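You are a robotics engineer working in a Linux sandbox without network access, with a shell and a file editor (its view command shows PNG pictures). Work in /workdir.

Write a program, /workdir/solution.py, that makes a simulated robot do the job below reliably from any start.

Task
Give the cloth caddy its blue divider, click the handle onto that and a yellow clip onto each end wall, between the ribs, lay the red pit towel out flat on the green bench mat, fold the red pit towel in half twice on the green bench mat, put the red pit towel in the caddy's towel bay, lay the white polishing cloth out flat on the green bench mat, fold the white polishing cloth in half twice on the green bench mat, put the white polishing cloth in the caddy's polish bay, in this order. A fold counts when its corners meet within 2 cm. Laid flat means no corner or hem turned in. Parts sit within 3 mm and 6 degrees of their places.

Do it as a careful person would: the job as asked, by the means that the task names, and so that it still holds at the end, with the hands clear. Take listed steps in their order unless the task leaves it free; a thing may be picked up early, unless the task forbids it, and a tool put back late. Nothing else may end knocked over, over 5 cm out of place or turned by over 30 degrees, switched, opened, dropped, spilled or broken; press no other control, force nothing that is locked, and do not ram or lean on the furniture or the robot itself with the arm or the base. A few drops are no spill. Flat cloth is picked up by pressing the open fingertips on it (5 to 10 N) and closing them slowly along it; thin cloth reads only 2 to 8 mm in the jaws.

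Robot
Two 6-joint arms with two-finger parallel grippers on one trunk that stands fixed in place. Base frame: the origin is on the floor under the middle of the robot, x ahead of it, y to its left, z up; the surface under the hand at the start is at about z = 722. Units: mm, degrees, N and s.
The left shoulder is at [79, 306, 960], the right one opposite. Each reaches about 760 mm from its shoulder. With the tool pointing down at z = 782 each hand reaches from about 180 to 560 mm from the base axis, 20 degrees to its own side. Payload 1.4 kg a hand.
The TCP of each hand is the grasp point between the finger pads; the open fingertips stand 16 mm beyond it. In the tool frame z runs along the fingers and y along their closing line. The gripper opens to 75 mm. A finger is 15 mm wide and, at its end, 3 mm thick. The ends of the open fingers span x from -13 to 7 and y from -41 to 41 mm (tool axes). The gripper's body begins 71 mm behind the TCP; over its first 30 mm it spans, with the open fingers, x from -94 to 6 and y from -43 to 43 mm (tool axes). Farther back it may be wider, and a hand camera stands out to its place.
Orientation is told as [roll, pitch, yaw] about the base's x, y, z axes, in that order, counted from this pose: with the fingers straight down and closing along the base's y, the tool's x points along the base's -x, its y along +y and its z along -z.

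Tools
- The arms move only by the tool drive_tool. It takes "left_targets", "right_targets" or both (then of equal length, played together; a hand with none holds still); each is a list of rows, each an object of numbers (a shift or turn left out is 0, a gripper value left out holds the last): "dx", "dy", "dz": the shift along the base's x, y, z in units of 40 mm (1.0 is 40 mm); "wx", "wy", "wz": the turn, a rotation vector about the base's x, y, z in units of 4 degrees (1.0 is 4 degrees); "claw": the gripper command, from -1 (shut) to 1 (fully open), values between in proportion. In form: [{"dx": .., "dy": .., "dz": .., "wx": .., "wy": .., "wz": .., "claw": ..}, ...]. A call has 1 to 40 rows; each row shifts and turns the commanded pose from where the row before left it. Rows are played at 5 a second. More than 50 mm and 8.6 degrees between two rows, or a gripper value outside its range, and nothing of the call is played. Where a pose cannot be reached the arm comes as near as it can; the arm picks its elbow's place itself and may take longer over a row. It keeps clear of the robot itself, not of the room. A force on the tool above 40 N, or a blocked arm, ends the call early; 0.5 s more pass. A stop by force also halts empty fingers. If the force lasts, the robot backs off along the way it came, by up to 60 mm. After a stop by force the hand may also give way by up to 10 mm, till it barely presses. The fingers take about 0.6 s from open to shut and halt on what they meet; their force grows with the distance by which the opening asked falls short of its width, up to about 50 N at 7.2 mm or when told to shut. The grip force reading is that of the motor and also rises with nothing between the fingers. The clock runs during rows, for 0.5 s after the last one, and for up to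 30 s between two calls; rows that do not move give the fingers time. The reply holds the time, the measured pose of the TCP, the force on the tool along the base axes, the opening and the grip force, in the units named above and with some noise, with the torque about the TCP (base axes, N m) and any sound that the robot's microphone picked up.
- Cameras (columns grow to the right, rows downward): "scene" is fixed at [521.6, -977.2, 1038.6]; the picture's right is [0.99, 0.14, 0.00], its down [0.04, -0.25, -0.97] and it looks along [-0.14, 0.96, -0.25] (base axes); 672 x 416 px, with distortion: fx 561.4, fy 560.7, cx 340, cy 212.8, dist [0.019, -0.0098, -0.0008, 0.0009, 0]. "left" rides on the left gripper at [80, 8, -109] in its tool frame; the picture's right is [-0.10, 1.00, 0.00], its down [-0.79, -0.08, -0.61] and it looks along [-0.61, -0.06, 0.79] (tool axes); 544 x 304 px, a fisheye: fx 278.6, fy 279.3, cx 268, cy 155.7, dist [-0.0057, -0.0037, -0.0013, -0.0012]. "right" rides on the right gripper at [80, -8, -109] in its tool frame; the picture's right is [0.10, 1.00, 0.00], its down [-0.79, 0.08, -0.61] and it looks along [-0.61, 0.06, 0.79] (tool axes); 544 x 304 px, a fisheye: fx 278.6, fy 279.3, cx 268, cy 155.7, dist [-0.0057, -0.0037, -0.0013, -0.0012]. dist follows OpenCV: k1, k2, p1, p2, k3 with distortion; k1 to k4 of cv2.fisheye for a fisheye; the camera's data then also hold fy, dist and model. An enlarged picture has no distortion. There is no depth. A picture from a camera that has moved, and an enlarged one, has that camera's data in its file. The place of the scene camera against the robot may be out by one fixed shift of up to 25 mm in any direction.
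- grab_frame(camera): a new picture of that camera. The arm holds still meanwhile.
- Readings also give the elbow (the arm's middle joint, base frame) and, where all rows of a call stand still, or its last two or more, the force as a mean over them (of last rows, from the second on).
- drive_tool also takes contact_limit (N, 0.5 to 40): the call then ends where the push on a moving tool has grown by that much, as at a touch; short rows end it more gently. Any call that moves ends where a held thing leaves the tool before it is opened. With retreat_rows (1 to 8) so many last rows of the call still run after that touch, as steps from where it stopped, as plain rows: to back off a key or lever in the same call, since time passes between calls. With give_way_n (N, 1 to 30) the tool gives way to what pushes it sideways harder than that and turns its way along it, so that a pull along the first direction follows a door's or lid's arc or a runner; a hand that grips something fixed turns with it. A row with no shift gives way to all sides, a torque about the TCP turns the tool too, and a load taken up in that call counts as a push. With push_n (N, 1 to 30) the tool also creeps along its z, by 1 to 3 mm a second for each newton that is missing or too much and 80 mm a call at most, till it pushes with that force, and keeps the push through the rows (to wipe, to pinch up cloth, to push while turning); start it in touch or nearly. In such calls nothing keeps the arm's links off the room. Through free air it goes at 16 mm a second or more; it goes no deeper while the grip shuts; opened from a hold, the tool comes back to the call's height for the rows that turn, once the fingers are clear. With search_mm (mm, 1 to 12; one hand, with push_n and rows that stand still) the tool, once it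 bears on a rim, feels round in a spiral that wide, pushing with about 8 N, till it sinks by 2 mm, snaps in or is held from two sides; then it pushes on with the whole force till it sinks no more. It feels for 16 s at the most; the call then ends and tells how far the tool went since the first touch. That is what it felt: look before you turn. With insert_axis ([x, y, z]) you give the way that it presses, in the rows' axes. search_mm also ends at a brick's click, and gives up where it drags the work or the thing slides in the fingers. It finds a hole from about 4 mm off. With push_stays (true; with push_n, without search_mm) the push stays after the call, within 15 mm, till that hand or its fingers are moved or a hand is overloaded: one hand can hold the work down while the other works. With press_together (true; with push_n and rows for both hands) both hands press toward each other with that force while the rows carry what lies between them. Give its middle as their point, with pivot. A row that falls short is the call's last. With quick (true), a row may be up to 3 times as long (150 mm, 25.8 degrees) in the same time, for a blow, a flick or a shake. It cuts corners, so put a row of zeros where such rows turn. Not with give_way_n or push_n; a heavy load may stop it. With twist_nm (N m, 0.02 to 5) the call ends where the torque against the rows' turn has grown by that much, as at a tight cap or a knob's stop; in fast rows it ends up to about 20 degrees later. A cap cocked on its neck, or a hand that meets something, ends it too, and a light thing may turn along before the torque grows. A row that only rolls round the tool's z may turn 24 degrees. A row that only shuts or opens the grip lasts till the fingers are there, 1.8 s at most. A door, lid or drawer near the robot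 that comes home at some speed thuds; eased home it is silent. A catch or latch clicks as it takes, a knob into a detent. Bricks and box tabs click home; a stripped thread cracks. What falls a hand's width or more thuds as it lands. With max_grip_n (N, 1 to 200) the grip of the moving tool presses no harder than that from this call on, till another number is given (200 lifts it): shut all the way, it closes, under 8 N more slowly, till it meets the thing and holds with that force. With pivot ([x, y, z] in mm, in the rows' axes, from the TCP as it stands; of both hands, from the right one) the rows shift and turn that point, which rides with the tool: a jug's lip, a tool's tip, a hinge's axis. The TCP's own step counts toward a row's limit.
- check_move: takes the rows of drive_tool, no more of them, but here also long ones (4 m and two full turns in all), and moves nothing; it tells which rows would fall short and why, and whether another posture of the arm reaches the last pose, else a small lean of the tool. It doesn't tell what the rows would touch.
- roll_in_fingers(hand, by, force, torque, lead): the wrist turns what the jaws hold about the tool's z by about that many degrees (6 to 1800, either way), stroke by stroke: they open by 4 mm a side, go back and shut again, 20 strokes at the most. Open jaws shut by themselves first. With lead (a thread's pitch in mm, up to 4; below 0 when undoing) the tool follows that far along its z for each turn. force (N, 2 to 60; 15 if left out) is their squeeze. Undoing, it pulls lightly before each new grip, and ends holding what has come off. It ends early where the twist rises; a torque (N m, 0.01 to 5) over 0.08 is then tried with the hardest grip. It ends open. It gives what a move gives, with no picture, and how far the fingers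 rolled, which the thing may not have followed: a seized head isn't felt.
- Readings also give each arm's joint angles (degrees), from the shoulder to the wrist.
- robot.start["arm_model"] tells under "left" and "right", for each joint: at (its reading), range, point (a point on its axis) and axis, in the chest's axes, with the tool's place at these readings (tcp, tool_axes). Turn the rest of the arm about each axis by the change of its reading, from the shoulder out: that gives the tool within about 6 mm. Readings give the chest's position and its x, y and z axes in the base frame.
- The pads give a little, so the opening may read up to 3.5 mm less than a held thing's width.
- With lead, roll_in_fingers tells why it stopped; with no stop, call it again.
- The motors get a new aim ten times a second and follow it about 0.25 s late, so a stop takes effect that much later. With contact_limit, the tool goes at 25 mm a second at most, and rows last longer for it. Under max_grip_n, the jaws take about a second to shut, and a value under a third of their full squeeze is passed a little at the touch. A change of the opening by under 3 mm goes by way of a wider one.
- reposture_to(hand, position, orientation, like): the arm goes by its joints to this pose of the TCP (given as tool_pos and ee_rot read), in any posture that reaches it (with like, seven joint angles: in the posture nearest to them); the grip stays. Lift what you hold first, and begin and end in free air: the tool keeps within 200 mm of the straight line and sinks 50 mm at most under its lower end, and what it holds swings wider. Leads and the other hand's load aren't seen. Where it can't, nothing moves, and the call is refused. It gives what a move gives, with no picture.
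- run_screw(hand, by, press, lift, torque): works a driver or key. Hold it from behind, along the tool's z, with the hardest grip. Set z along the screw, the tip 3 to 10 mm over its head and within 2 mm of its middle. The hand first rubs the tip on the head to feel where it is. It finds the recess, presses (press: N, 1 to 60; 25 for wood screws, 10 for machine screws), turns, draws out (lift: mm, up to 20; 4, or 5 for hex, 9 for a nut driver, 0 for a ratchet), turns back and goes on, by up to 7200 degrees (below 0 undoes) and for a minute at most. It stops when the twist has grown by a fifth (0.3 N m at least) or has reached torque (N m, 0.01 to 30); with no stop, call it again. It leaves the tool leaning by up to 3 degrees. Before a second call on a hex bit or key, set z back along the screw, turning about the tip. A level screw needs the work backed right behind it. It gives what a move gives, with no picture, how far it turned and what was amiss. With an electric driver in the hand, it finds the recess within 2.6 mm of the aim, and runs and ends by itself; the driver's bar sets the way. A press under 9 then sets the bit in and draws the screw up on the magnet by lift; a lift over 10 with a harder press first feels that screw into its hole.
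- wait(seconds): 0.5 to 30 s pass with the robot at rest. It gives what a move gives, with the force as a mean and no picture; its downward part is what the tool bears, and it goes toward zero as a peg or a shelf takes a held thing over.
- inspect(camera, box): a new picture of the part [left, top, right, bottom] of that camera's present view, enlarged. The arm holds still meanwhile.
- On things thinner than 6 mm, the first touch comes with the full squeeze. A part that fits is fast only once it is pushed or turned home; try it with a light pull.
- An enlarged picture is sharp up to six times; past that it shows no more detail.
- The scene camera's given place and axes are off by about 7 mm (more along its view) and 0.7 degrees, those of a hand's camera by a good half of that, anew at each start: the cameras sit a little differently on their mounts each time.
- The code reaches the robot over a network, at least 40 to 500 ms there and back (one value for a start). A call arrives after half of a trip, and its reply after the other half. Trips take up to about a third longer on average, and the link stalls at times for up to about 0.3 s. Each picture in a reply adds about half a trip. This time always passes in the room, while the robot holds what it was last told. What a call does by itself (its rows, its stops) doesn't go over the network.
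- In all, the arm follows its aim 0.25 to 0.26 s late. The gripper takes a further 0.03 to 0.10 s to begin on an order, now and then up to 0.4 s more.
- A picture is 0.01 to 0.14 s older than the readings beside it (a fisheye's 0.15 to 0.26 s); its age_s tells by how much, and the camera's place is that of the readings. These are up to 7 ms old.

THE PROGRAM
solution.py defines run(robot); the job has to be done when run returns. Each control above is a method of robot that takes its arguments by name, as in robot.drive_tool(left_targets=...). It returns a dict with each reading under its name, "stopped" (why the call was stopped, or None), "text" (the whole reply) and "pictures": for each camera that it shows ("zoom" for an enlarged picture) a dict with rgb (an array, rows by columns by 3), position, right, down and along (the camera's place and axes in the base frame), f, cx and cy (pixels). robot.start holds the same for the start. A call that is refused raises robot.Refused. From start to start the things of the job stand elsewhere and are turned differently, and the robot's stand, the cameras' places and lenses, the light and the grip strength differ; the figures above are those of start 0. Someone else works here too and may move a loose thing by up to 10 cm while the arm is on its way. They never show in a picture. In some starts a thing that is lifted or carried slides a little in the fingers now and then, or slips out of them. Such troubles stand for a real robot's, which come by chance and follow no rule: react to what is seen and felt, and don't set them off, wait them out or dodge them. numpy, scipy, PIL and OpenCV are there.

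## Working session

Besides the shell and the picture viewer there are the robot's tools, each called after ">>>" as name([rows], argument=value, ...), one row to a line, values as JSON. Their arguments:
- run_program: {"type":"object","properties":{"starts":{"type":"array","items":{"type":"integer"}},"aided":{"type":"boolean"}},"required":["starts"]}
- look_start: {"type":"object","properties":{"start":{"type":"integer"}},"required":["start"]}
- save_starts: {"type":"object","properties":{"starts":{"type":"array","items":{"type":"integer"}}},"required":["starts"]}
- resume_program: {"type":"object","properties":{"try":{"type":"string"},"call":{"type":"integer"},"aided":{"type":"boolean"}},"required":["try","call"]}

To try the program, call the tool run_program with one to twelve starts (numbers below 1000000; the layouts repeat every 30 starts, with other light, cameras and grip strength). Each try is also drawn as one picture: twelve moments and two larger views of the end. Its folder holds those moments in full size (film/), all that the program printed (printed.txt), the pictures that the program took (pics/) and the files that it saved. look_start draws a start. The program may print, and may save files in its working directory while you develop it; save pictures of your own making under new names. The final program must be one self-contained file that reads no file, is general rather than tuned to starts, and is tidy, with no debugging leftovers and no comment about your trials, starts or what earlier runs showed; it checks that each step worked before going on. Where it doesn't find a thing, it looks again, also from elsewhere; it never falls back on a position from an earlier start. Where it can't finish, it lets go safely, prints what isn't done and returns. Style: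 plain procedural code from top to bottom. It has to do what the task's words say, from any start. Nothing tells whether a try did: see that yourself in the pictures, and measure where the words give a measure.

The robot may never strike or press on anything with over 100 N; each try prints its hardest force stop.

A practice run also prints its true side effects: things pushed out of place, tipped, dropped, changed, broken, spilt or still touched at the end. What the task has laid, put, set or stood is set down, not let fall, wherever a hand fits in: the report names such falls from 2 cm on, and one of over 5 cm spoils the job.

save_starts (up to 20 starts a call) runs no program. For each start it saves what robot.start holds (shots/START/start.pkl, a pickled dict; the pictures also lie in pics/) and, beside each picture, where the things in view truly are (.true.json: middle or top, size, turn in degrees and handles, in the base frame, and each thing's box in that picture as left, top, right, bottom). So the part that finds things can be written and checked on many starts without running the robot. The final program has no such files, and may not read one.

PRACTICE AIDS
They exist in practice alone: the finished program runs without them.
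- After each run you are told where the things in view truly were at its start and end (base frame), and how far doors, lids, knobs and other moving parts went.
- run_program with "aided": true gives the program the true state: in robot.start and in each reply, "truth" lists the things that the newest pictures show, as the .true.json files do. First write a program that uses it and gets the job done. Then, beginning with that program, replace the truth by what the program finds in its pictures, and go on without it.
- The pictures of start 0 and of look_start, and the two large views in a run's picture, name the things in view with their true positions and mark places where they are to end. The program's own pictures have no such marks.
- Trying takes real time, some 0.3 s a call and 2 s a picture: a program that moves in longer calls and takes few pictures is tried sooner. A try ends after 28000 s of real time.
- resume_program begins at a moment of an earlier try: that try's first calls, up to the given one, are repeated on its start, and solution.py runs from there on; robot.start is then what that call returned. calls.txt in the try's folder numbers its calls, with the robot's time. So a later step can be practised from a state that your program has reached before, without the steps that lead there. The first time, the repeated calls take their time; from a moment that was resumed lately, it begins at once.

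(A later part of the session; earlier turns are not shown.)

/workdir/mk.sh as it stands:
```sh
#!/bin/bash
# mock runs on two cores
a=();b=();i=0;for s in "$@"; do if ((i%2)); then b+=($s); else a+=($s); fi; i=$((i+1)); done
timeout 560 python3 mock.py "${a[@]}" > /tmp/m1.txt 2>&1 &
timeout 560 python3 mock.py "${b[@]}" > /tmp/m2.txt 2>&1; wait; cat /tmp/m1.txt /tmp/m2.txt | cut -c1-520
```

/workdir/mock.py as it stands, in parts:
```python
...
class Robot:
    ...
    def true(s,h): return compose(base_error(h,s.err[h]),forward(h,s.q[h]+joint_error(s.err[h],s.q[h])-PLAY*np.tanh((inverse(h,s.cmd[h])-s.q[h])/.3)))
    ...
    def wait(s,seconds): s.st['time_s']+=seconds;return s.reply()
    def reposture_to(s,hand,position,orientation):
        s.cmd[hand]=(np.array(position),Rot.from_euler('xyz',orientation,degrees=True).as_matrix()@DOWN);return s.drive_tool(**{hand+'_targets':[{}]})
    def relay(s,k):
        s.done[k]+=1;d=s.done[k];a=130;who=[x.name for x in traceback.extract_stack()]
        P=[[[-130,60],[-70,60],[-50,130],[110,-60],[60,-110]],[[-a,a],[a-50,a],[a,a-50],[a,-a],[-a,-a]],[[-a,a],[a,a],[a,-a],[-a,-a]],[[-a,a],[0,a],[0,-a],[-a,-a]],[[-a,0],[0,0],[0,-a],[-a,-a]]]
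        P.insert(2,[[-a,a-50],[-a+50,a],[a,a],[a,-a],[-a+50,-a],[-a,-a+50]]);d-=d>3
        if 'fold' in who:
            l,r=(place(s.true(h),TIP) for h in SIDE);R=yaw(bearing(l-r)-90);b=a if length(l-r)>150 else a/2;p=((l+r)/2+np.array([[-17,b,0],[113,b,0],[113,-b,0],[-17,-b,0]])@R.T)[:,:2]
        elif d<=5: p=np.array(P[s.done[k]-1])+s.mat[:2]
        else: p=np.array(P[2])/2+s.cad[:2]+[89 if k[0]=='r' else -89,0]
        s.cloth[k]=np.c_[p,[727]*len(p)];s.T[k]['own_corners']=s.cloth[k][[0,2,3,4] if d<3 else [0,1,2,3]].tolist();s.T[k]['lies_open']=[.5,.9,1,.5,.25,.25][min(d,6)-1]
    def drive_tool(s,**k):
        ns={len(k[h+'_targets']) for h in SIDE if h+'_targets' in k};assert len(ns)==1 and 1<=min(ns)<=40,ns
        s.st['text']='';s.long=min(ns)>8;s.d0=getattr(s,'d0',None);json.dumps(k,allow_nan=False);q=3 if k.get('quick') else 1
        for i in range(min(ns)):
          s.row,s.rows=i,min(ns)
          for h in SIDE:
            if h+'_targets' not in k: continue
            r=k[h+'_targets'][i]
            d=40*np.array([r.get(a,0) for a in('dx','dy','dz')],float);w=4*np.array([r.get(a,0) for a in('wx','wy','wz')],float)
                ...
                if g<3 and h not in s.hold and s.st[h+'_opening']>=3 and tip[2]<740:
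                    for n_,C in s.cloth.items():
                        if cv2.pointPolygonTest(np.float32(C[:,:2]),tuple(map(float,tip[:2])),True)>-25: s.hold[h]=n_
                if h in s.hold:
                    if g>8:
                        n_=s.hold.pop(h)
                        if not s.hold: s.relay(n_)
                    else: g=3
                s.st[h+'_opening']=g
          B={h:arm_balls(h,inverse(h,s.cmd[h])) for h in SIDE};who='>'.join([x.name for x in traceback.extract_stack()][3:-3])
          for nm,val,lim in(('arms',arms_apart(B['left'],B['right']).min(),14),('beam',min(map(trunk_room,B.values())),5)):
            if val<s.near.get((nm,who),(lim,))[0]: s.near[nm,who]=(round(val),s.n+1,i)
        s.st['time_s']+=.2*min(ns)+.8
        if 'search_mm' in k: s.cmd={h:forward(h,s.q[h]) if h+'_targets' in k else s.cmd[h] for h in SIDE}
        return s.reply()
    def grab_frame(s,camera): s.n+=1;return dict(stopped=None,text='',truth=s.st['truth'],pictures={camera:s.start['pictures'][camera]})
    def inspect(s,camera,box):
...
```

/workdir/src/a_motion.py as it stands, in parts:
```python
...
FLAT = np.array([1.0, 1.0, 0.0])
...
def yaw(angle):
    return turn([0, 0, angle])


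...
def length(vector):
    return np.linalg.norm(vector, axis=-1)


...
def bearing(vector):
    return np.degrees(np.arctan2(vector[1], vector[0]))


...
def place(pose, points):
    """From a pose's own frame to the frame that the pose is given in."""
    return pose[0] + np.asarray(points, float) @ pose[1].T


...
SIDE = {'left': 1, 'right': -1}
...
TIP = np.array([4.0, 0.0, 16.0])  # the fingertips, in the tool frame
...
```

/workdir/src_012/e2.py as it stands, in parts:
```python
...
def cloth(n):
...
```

```bash
cd /workdir && python3 - <<'E'
s=open('mock.py').read();i=s.index('    def relay');j=s.index('    def drive_tool')
s=s[:i]+'''    def relay(s,k):
        s.done[k]+=1;a=129;who=[x.name for x in traceback.extract_stack()];m=s.mat[:2]+[np.clip(418-s.mat[0],-24,24),8];o=.5
        l,r=(place(s.true(h),TIP) for h in SIDE);sq=np.array([[-a,a],[a,a],[a,-a],[-a,-a]])
        if 'fold' in who: R=yaw(bearing(l-r)-90);b=a if length(l-r)>150 else a/2-2;p=((l+r)/2+np.array([[-30,b,0],[96,b,0],[96,-b,0],[-30,-b,0]])@R.T)[:,:2]
        elif 'fold_over' in who: p=sq/2+r[:2]+[12,-19]
        elif 'stow' in who:
            t=min(l,r,key=lambda t:t[2]);p=sq/2.05+(s.mat[:2]+[-20,20] if t[1]<s.mat[1]+165 else s.cad[:2]+[89 if k[0]=='r' else -89,0])
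        elif 'pull_in' in who or 'drag_out' in who: p=np.array([[-130,60],[-70,60],[-50,130],[110,-60],[60,-110]])+m
        elif 'spread' in who: p=(sq+np.roll([[22,0],[0,0],[0,0],[12,0]],0,0))@yaw(90*s.rng.integers(4)+5)[:2,:2]+m+[s.rng.choice([-20,20]),0];s.w=0
        else: s.w=getattr(s,'w',0)+1;p=sq+m if s.w>1 else s.cloth[k][:,:2]
        s.cloth[k]=np.c_[p,[727]*len(p)];s.T[k]['own_corners']=s.cloth[k][:4].tolist();s.T[k]['lies_open']=o
'''+s[j:]
s=s.replace("                s.st[h+'_opening']=g\n","                s.st[h+'_opening']=g;s.st[h+'_grasp_force']=20.*(h in s.hold)\n")
s=s.replace("        s.st['time_s']+=.2*min(ns)+.8\n","""        s.st['time_s']+=.2*min(ns)+.8
        w=[x.name for x in traceback.extract_stack()]
        if w[-4]=='draw_along': s.relay(min(s.cloth,key=lambda k:length((s.cloth[k].mean(0)-s.mat)*FLAT)))
""").replace("def reposture_to(s,hand,position,orientation)","def reposture_to(s,hand,position,orientation,like=None)").replace("[3:-3]","[3:-4]")
open('mock.py','w').write(s)
E
./mk.sh 61 62 85 89 77 66; for s in 61 89 85; do grep -E "tidy|wipe|fold pair|stow |=====|FLAT|spread" /tmp/mock_start$s/log.txt | cut -c1-130 | head -22; done
```

```text
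61 calls 343 sim s 903 lowest 723 cpu 37.1 [] {}
85 calls 308 sim s 921 lowest 723 cpu 38.4 [('do>lay_flat>spread>pinch_up', (70, 'left', [-50.0, 86.0, 28.0, 59.0, 107.0, 44.0])), ('do>lay_flat>tidy>pull_out>draw_along', (81, 'left', [-72.0, 94.0, 29.0, 9.0, 93.0, 12.0]))] {('beam', 'do>lay_flat>tidy>pull_out>draw_along'): (-14, 90, 9), ('beam', 'do>lay_flat>spread>pinch_up>approach'): (-17, 101, 20), ('beam', 'do>lay_flat>spread>pinch_up'): (-9, 103, 2), ('beam', 'do>lay_flat>spread>lay>carried'): (-10, 104, 7)}
77 calls 315 sim s 901 lowest 723 cpu 40.5 [('do>lay_flat>spread>pinch_up', (216, 'left', [-41.0, 81.0, 29.0, 67.0, 100.0, 55.0]))] {('arms', 'do>lay_flat>tidy>see_cloth>look>look'): (8, 69, 7)}
62 calls 345 sim s 964 lowest 723 cpu 39.9 [] {('arms', 'do>lay_flat>spread>pinch_up>approach'): (13, 292, 20), ('arms', 'do>lay_flat>spread>pinch_up'): (2, 293, 2)}
89 calls 333 sim s 938 lowest 723 cpu 40.7 [('do>lay_flat>spread>pinch_up', (183, 'right', [2.0, 84.0, 29.0, 67.0, 90.0, 32.0]))] {('arms', 'do>fold>pinch_up>press_on>line_up'): (10, 298, 0), ('arms', 'do>fold>pinch_up'): (7, 299, 1), ('arms', 'do>fold>pinch_up>approach'): (9, 296, 24)}
66 calls 318 sim s 949 lowest 723 cpu 38.9 [('do>lay_flat>tidy>pull_out>draw_along', (93, 'left', [-70.0, 93.0, 27.0, 10.0, 92.0, 1.0]))] {('arms', 'do>lay_flat>tidy>see_cloth>look>look'): (12, 115, 4)}
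40 spread 209.69 49.36 away False 139
46 tidy [ 1.9 20.5  1.3 11.5] 1 47.79 30.83
46 wipe [('l', [-32, 119], [17, 116], 1), ('r', [-58, -97], [-9, -100], 0)]
52 tidy back [ 1.7 20.6  1.2 12.0]
52 wipe [('l', [-82, 133], [-103, 129], 0), ('r', [-111, -100], [-115, -106], 0)]
58 tidy [ 1.9 20.7  1.4 12.4] 1 48.13 31.29
58 wipe [('l', [-33, 119], [17, 115], 1), ('r', [-58, -97], [-8, -100], 0)]
64 tidy back [ 1.9 20.5  1.3 11.6]
64 wipe [('l', [-83, 133], [-102, 129], 0), ('r', [-110, -100], [-114, -106], 0)]
70 tidy [ 1.5 20.7  1.3 11.5] 1 48.07 30.88
70 wipe [('l', [-32, 119], [18, 116], 1), ('r', [-58, -97], [-9, -100], 0)]
76 tidy back [ 2.2 20.4  1.4 11.1]
76 wipe [('l', [-83, 134], [-103, 131], 0), ('r', [-110, -99], [-114, -106], 0)]
85 spread 239.17 47.85 away True 85
91 tidy [ 1.7 20.4  1.5 11.1] 1 47.72 30.94
91 wipe [('l', [-33, 119], [17, 115], 1), ('r', [-58, -97], [-9, -99], 0)]
97 tidy back [ 1.5 20.6  1.3 11.5]
97 wipe [('l', [-82, 133], [-102, 129], 0), ('r', [-110, -100], [-114, -106], 0)]
103 tidy [ 1.8 20.7  1.6 11.4] 3 33.18 14.1
103 wipe [('l', [86, 108], [55, 113], 1), ('r', [69, -107], [37, -103], 0)]
109 tidy back [ 2.4 20.4  1.4 11.1]
109 wipe [('l', [128, 114], [150, 126], 1), ('r', [109, -117], [152, -109], 0)]
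41 spread 203.51 46.01 away False 139
45 tidy [ 2.0 11.8  2.1 20.2] 3 47.25 30.48
45 wipe [('l', [56, 111], [11, 115], 1), ('r', [31, -103], [-14, -99], 0)]
49 tidy back [ 2.0 11.4  2.4 20.1]
49 wipe [('l', [107, 115], [134, 128], 12), ('r', [82, -117], [136, -109], 1)]
53 tidy [ 2.1 11.6  1.9 19.4] 1 33.59 51.59
53 wipe [('l', [109, 115], [139, 128], 12), ('r', [83, -117], [141, -108], 1)]
57 tidy back [ 2.5 11.7  2.0 19.9]
57 wipe [('l', [-113, 136], [-152, 127], 0), ('r', [-129, -100], [-147, -111], 0)]
61 tidy [ 1.7 11.8  1.9 20.2] 3 47.37 30.38
61 wipe [('l', [54, 111], [9, 116], 1), ('r', [31, -103], [-15, -99], 0)]
65 tidy back [ 2.2 11.6  1.9 19.9]
65 wipe [('l', [108, 116], [133, 129], 12), ('r', [82, -117], [137, -109], 1)]
72 spread 243.87 45.03 away False 86
78 tidy [ 1.7 11.8  1.6 21.3] 3 49.14 -8.93
78 wipe [('l', [15, 110], [-33, 115], 1), ('r', [-10, -105], [-58, -100], 0)]
84 tidy back [ 2.0 10.9  2.3 19.8]
84 wipe [('l', [67, 116], [93, 129], 3), ('r', [42, -117], [97, -110], 0)]
90 tidy [ 1.8 11.3  1.7 20.7] 1 33.09 91.38
90 wipe [('l', [67, 114], [96, 127], 2), ('r', [43, -117], [101, -108], 1)]
96 tidy back [ 1.7 11.2  1.7 20.9]
96 wipe [('l', [-152, 134], [-147, 133], 0), ('r', [-170, -101], [-155, -104], 0)]
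41 spread 207.23 48.34 away False 138
45 tidy [ 1.8 19.5  1.7 11.4] 1 46.16 32.16
45 wipe [('l', [-35, 119], [13, 116], 1), ('r', [-61, -95], [-13, -99], 0)]
49 tidy back [ 2.3 20.4  1.6 11.2]
49 wipe [('l', [-83, 132], [-138, 127], 1), ('r', [-111, -98], [-138, -109], 0)]
53 tidy [ 1.7 19.5  1.9 11.3] 1 46.16 32.06
53 wipe [('l', [-35, 119], [12, 116], 1), ('r', [-61, -95], [-13, -99], 0)]
57 tidy back [ 2.3 19.9  2.3 10.9]
57 wipe [('l', [-83, 133], [-138, 127], 1), ('r', [-111, -100], [-137, -112], 0)]
61 tidy [ 2.5 20.0  2.3 11.5] 1 47.03 32.01
61 wipe [('l', [-34, 119], [15, 115], 1), ('r', [-61, -94], [-12, -99], 0)]
65 tidy back [ 2.3 19.7  2.5 11.5]
65 wipe [('l', [-83, 132], [-138, 127], 1), ('r', [-111, -100], [-137, -112], 0)]
72 spread 244.13 64.7 away False 83
76 tidy [10.7  1.4 20.5  1.4] 2 47.87 34.05
76 wipe [('l', [-150, -27], [-144, 21], 1), ('r', [65, -54], [71, -6], 0)]
80 tidy back [10.5  1.2 20.2  2.2]
80 wipe [('l', [-163, -77], [-152, -131], 13), ('r', [69, -105], [85, -130], 0)]
84 tidy [10.4  1.4 20.4  2.2] 2 47.62 34.23
84 wipe [('l', [-150, -28], [-144, 20], 1), ('r', [64, -54], [70, -7], 0)]
88 tidy back [10.7  1.4 20.5  3.0]
88 wipe [('l', [-162, -77], [-150, -132], 13), ('r', [69, -105], [85, -131], 0)]
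```

```bash
cd /workdir && ls && ls src && wc -l src/*.py && cat mk.sh build.sh && cat mock.py
```

```text
E.pkl
build.sh
cal0.py
cl.sh
coll.pkl
cs.sh
ed.py
lib.py
mk.sh
mock.py
mont.py
obs.pkl
obs2.pkl
obs3.pkl
p1.py
p15.py
p2.py
p3.py
p4.py
p5.py
p6.py
pics
pinches.pkl
runs
sc.py
sc2.py
shots
show.py
solution.py
src
src_008
src_009
src_011
src_012
start0
sysid.pkl
t1.py
t10.py
t11.py
t12.py
t13.py
t14.py
t15.py
t16.py
t17.py
t18.py
t19.py
t2.py
t20.py
t21.py
t22.py
t23.py
t24.py
t25.py
t26.py
t27.py
t28.py
t29.py
t3.py
t30.py
t31.py
t32.py
t33.py
t34.py
t35.py
t36.py
t37.py
t38.py
t39.py
t4.py
t40.py
t41.py
t42.py
t43.py
t44.py
t45.py
t46.py
t47.py
t48.py
t5.py
t6.py
t7.py
t8.py
t9.py
tips.pkl
v
a_motion.py
b_vision.py
c_parts.py
d_cloth.py
dbg.py
e10.py
e2.py
e3.py
e4.py
e5.py
e6.py
e7.py
e8.py
e9.py
p0_base.py
y_begin.py
   470 src/a_motion.py
   410 src/b_vision.py
   461 src/c_parts.py
   740 src/d_cloth.py
   102 src/dbg.py
    52 src/e10.py
    92 src/e2.py
    30 src/e3.py
     6 src/e4.py
    27 src/e5.py
    25 src/e6.py
    55 src/e7.py
    63 src/e8.py
    18 src/e9.py
    98 src/p0_base.py
    11 src/y_begin.py
  2660 total
#!/bin/bash
# mock runs on two cores
a=();b=();i=0;for s in "$@"; do if ((i%2)); then b+=($s); else a+=($s); fi; i=$((i+1)); done
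timeout 560 python3 mock.py "${a[@]}" > /tmp/m1.txt 2>&1 &
timeout 560 python3 mock.py "${b[@]}" > /tmp/m2.txt 2>&1; wait; cat /tmp/m1.txt /tmp/m2.txt | cut -c1-520
#!/bin/bash
# ./build.sh e3  -> experiment ; ./build.sh -> final
cd /workdir/src
if [ -n "$1" ]; then cat [a-d]_*.py y_*.py dbg.py $1.py > ../solution.py; else cat [a-d]_*.py y_*.py z_*.py > ../solution.py; fi
"""Dry run of solution.py against a kinematic stand-in with a crude renderer (no physics)."""
import sys,os,pickle,json,time,copy,traceback,numpy as np,cv2
from scipy.spatial.transform import Rotation as Rot
M={};exec(open('/workdir/src/a_motion.py').read()+open('/workdir/src/b_vision.py').read(),M);globals().update({k:v for k,v in M.items() if k[0]!='_'})
class Robot:
    class Refused(Exception): pass
    def __init__(s,n):
        s.start=pickle.load(open(f'/workdir/shots/{n%30}/start.pkl','rb'));th={};s.rng=np.random.default_rng(n)
        for c in ['scene','left','right']:
            for t in json.load(open(f'/workdir/shots/{n%30}/pics/000_{c}.true.json'))['things']: th[(t['name'],str(t.get('centre')))]=t
        s.start['truth']=list(th.values());s.st={k:copy.deepcopy(v) for k,v in s.start.items() if k!='pictures'};s.st['text']='';s.n=0;s.low=1e9;s.lim={};s.near={}
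        s.cmd={h:(np.array(s.st[h+'_tool_pos']),Rot.from_euler('xyz',s.st[h+'_ee_rot'],degrees=True).as_matrix()@DOWN) for h in SIDE}
        s.q={h:inverse(h,s.cmd[h]) for h in SIDE};s.err={h:ARM_GUESS+ARM_SPREAD*s.rng.normal(size=21)*.8 for h in SIDE}
        s.mount={h:compose(invert(s.cmd[h]),picture_pose(s.start['pictures'][h])) for h in SIDE}
        T={t['name']:t for t in s.st['truth']};s.T=T;s.cad=np.array(T['cloth caddy']['centre'])*FLAT;s.mat=s.cad+[-25,-268,0]
        s.parts=[dict(name=t['name'],pose=(np.array(t['centre']),yaw(t['yaw'])),size=np.array(t['size']),held=None) for t in s.st['truth'] if t['name'] in('blue divider','carrying handle','yellow label clip')]
        s.cloth={k:np.array(T[k]['corners'])*FLAT+726*UP for k in('red pit towel','white polishing cloth') if k in T};s.hold={};s.done={k:0 for k in s.cloth}
    def true(s,h): return compose(base_error(h,s.err[h]),forward(h,s.q[h]+joint_error(s.err[h],s.q[h])-PLAY*np.tanh((inverse(h,s.cmd[h])-s.q[h])/.3)))
    def room(s,h):
        t=s.true(h);r=place(t,TIP)[2]-724.5
        for P in s.parts:
            if P['held'] and P['held'][0]==h:
                c=compose(t,P['held'][1])[0];x,y,_=abs(c-s.cad);k=P['name'][0]
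                r=min(r,c[2]-(757 if k=='b' else 788 if k=='c' and x<6 and y<20 else 761 if k=='y' and x>160 and y<20 else 733))
        if len(s.hold)==2:
            d=length(place(s.true('left'),TIP)-place(s.true('right'),TIP));s.d0=getattr(s,'d0',None) or d;r=min(r,s.d0+4-d+(99 if getattr(s,'long',0) and s.row<s.rows-5 else 0))
        else: s.d0=None
        return r
    def upd(s):
        for P,t in zip(s.parts,[t for t in s.st['truth'] if t['name'] in('blue divider','carrying handle','yellow label clip')]): t['centre']=P['pose'][0].tolist();t['yaw']=bearing(P['pose'][1][:,0])
    def reply(s): s.upd();s.n+=1;assert s.n<3000;return dict(copy.deepcopy(s.st),pictures={})
    def wait(s,seconds): s.st['time_s']+=seconds;return s.reply()
    def reposture_to(s,hand,position,orientation,like=None):
        s.cmd[hand]=(np.array(position),Rot.from_euler('xyz',orientation,degrees=True).as_matrix()@DOWN);return s.drive_tool(**{hand+'_targets':[{}]})
    def relay(s,k):
        s.done[k]+=1;a=129;who=[x.name for x in traceback.extract_stack()];m=s.mat[:2]+[np.clip(418-s.mat[0],-24,24),8];o=.5
        l,r=(place(s.true(h),TIP) for h in SIDE);sq=np.array([[-a,a],[a,a],[a,-a],[-a,-a]])
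        if 'fold' in who: R=yaw(bearing(l-r)-90);b=a if length(l-r)>150 else a/2-2;p=((l+r)/2+np.array([[-30,b,0],[96,b,0],[96,-b,0],[-30,-b,0]])@R.T)[:,:2]
        elif 'fold_over' in who: p=sq/2+r[:2]+[12,-19]
        elif 'stow' in who:
            t=min(l,r,key=lambda t:t[2]);p=sq/2.05+(s.mat[:2]+[-20,20] if t[1]<s.mat[1]+165 else s.cad[:2]+[89 if k[0]=='r' else -89,0])
        elif 'pull_in' in who or 'drag_out' in who: p=np.array([[-130,60],[-70,60],[-50,130],[110,-60],[60,-110]])+m
        elif 'spread' in who: p=(sq+np.roll([[22,0],[0,0],[0,0],[12,0]],0,0))@yaw(90*s.rng.integers(4)+5)[:2,:2]+m+[s.rng.choice([-20,20]),0];s.w=0
        else: s.w=getattr(s,'w',0)+1;p=sq+m if s.w>1 else s.cloth[k][:,:2]
        s.cloth[k]=np.c_[p,[727]*len(p)];s.T[k]['own_corners']=s.cloth[k][:4].tolist();s.T[k]['lies_open']=o
    def drive_tool(s,**k):
        ns={len(k[h+'_targets']) for h in SIDE if h+'_targets' in k};assert len(ns)==1 and 1<=min(ns)<=40,ns
        s.st['text']='';s.long=min(ns)>8;s.d0=getattr(s,'d0',None);json.dumps(k,allow_nan=False);q=3 if k.get('quick') else 1
        for i in range(min(ns)):
          s.row,s.rows=i,min(ns)
          for h in SIDE:
            if h+'_targets' not in k: continue
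            r=k[h+'_targets'][i]
            d=40*np.array([r.get(a,0) for a in('dx','dy','dz')],float);w=4*np.array([r.get(a,0) for a in('wx','wy','wz')],float)
            assert np.linalg.norm(d)<=50*q and np.linalg.norm(w)<=8.6*q and abs(r.get('claw',0))<=1,(d,w)
            s.cmd[h]=(s.cmd[h][0]+d,turn(w)@s.cmd[h][1]);c=inverse(h,s.cmd[h]);b=(DEAD_BAND-PLAY)*s.rng.uniform(.9,1.2,6)
            if (c<JOINT_LOW-[5,5,12,5,5,5]).any() or (c>JOINT_HIGH+3.9).any(): s.lim.setdefault('>'.join([x.name for x in traceback.extract_stack()][3:-4]),(s.n,h,c.round().tolist()))
            q0=s.q[h].copy();q1=np.clip(q0,c-b,c+b);r0=s.room(h)
            for a_ in np.arange(1,11)/10 if r0<60 else [1]:
                s.q[h]=q0+a_*(q1-q0)
                if s.room(h)<min(0,r0)-1e-9: a_-=.1;s.q[h]=q0+a_*(q1-q0);break
            if a_<1:
                for P in s.parts:
                    if P['held'] and P['name'][0]!='b' and P['pose'][0][2]>750 and not P.get('snap') and s.st[h+'_opening']<30: P['snap']=1;s.st['text']='heard: snap'
            p,R=forward(h,s.q[h]);t=s.true(h);tip=place(t,TIP);s.low=min(s.low,tip[2])
            s.st[h+'_tool_pos']=list(p.round(1));s.st[h+'_ee_rot']=list(Rot.from_matrix(R@DOWN).as_euler('xyz',degrees=True).round(1))
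            if 'claw' in r:
                g=37.5*(r['claw']+1)
                for P in s.parts:
                    wd=abs(t[1][:,1]@P['pose'][1]).round()@np.minimum(P['size'],70)
                    if P['held'] and P['held'][0]==h:
                        if g>wd: P['held']=None
                        else: g=wd-1;P['pose']=compose(t,P['held'][1])
                    elif g<wd<=s.st[h+'_opening'] and (abs(local(P['pose'],tip))<P['size']/2+6).all(): P['held']=(h,compose(invert(t),P['pose']));g=wd-1
                if g<3 and h not in s.hold and s.st[h+'_opening']>=3 and tip[2]<740:
                    for n_,C in s.cloth.items():
                        if cv2.pointPolygonTest(np.float32(C[:,:2]),tuple(map(float,tip[:2])),True)>-25: s.hold[h]=n_
                if h in s.hold:
                    if g>8:
                        n_=s.hold.pop(h)
                        if not s.hold: s.relay(n_)
                    else: g=3
                s.st[h+'_opening']=g;s.st[h+'_grasp_force']=20.*(h in s.hold)
          B={h:arm_balls(h,inverse(h,s.cmd[h])) for h in SIDE};who='>'.join([x.name for x in traceback.extract_stack()][3:-4])
          for nm,val,lim in(('arms',arms_apart(B['left'],B['right']).min(),14),('beam',min(map(trunk_room,B.values())),5)):
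            if val<s.near.get((nm,who),(lim,))[0]: s.near[nm,who]=(round(val),s.n+1,i)
        s.st['time_s']+=.2*min(ns)+.8
        w=[x.name for x in traceback.extract_stack()]
        if w[-4]=='draw_along': s.relay(min(s.cloth,key=lambda k:length((s.cloth[k].mean(0)-s.mat)*FLAT)))
        if 'search_mm' in k: s.cmd={h:forward(h,s.q[h]) if h+'_targets' in k else s.cmd[h] for h in SIDE}
        return s.reply()
    def grab_frame(s,camera): s.n+=1;return dict(stopped=None,text='',truth=s.st['truth'],pictures={camera:s.start['pictures'][camera]})
    def inspect(s,camera,box):
        h=camera;s.n+=1;s.st['time_s']+=.4
        if h=='scene': return dict(stopped=None,text='',truth=s.st['truth'],pictures={'zoom':s.start['pictures'][h]})
        a=(np.array([[x,y] for x in np.linspace(box[0],box[2],3) for y in np.linspace(box[1],box[3],3)])-[268,155.7])/278.6;r=length(a)[:,None]+1e-9;a=a/r*np.tan(r)
        f=544/np.ptp(a,axis=0).max();c=272-f*(a.max(0)+a.min(0))/2;e=s.err[h];t=s.true(h)
        v=dict(camera=compose(t,(s.mount[h][0]+e[6:9],turn(e[9:12])@s.mount[h][1])),f=f*3,centre=(c-.4)*3+1);im=np.full((1632,1632,3),190,np.uint8)
        def draw(P,col,hull=True):
            P=np.array(P,float)
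            if hull: P=(P[:,None,None]+(P[None,:,None]-P[:,None,None])*np.linspace(0,1,30)[:,None]).reshape(-1,3);P=P[local(v['camera'],P)[:,2]>15]
            if len(P)>2: u=project(v,P).round().astype(np.int32);cv2.fillPoly(im,[cv2.convexHull(u) if hull else u],col)
        draw(box_corners([700,1800,0],s.mat+[155,200,722]),(205,170,115));draw(box_corners([320,330,0],s.mat+724*UP),(85,145,112))
        draw(box_corners(CADDY,s.cad+743.8*UP),(165,168,172))
        for x in(-69,109): draw(box_corners(LABEL,s.cad+[x,0,726.6]),(70,70,72))
        draw(box_corners([40,130,4],s.cad+[165,-193,724]),(130,130,132))
        for n_,C in s.cloth.items(): draw(C,(205,75,68) if n_[0]=='r' else (215,215,210),False)
        for P in sorted(s.parts,key=lambda P:-length(P['pose'][0]-v['camera'][0])):
            if P['name'][0]=='b': [draw(place(P['pose'],b),(30,165,210)) for b in(box_corners([171,4,40],[0,0,-11]),box_corners([70,4,22],[0,0,20]))]
            else: draw(place(P['pose'],box_corners(P['size']-.6)),(45,44,43) if P['name'][0]=='c' else (235,205,45))
        for sd in(-1,1): draw(place(t,finger_points(s.st[h+'_opening'],sd)[::1][[0,2,15,17,-1,-3,-16,-18]]*[1,1,1]-np.array([[0,0,0],[0,sd*1.4,0]]+[[0,0,0]]*2+[[0,sd*12,0],[0,0,0],[0,sd*12,0],[0,0,0]])),(65,65,63))
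        im=cv2.GaussianBlur(cv2.resize(im,(544,544),interpolation=cv2.INTER_AREA),(0,0),.7);cv2.imwrite('pics/%03d_zoom.png'%s.n,im[...,::-1])
        p,R=compose(forward(h,s.q[h]),s.mount[h])
        return dict(stopped=None,text='',truth=s.st['truth'],pictures={'zoom':dict(rgb=im,position=p,right=R[:,0],down=R[:,1],along=R[:,2],f=f,cx=c[0],cy=c[1])})
for n in map(int,sys.argv[1:]):
    d=f'/tmp/mock_start{n}';os.system(f'rm -rf {d}; mkdir -p {d}/pics');os.chdir(d);G={'__name__':'solution'};t=time.time()
    exec(compile(open('/workdir/solution.py').read(),'/workdir/solution.py','exec'),G);r=Robot(n)
    try: G['run'](r)
    except Exception: traceback.print_exc()
    print(n,'calls',r.n,'sim s',round(r.st['time_s']),'lowest',round(r.low),'cpu',round(time.time()-t,1),list(r.lim.items())[:2],r.near,flush=True);os.system('grep -B3 Error log.txt|grep -v "\\^"|tail -3')
```

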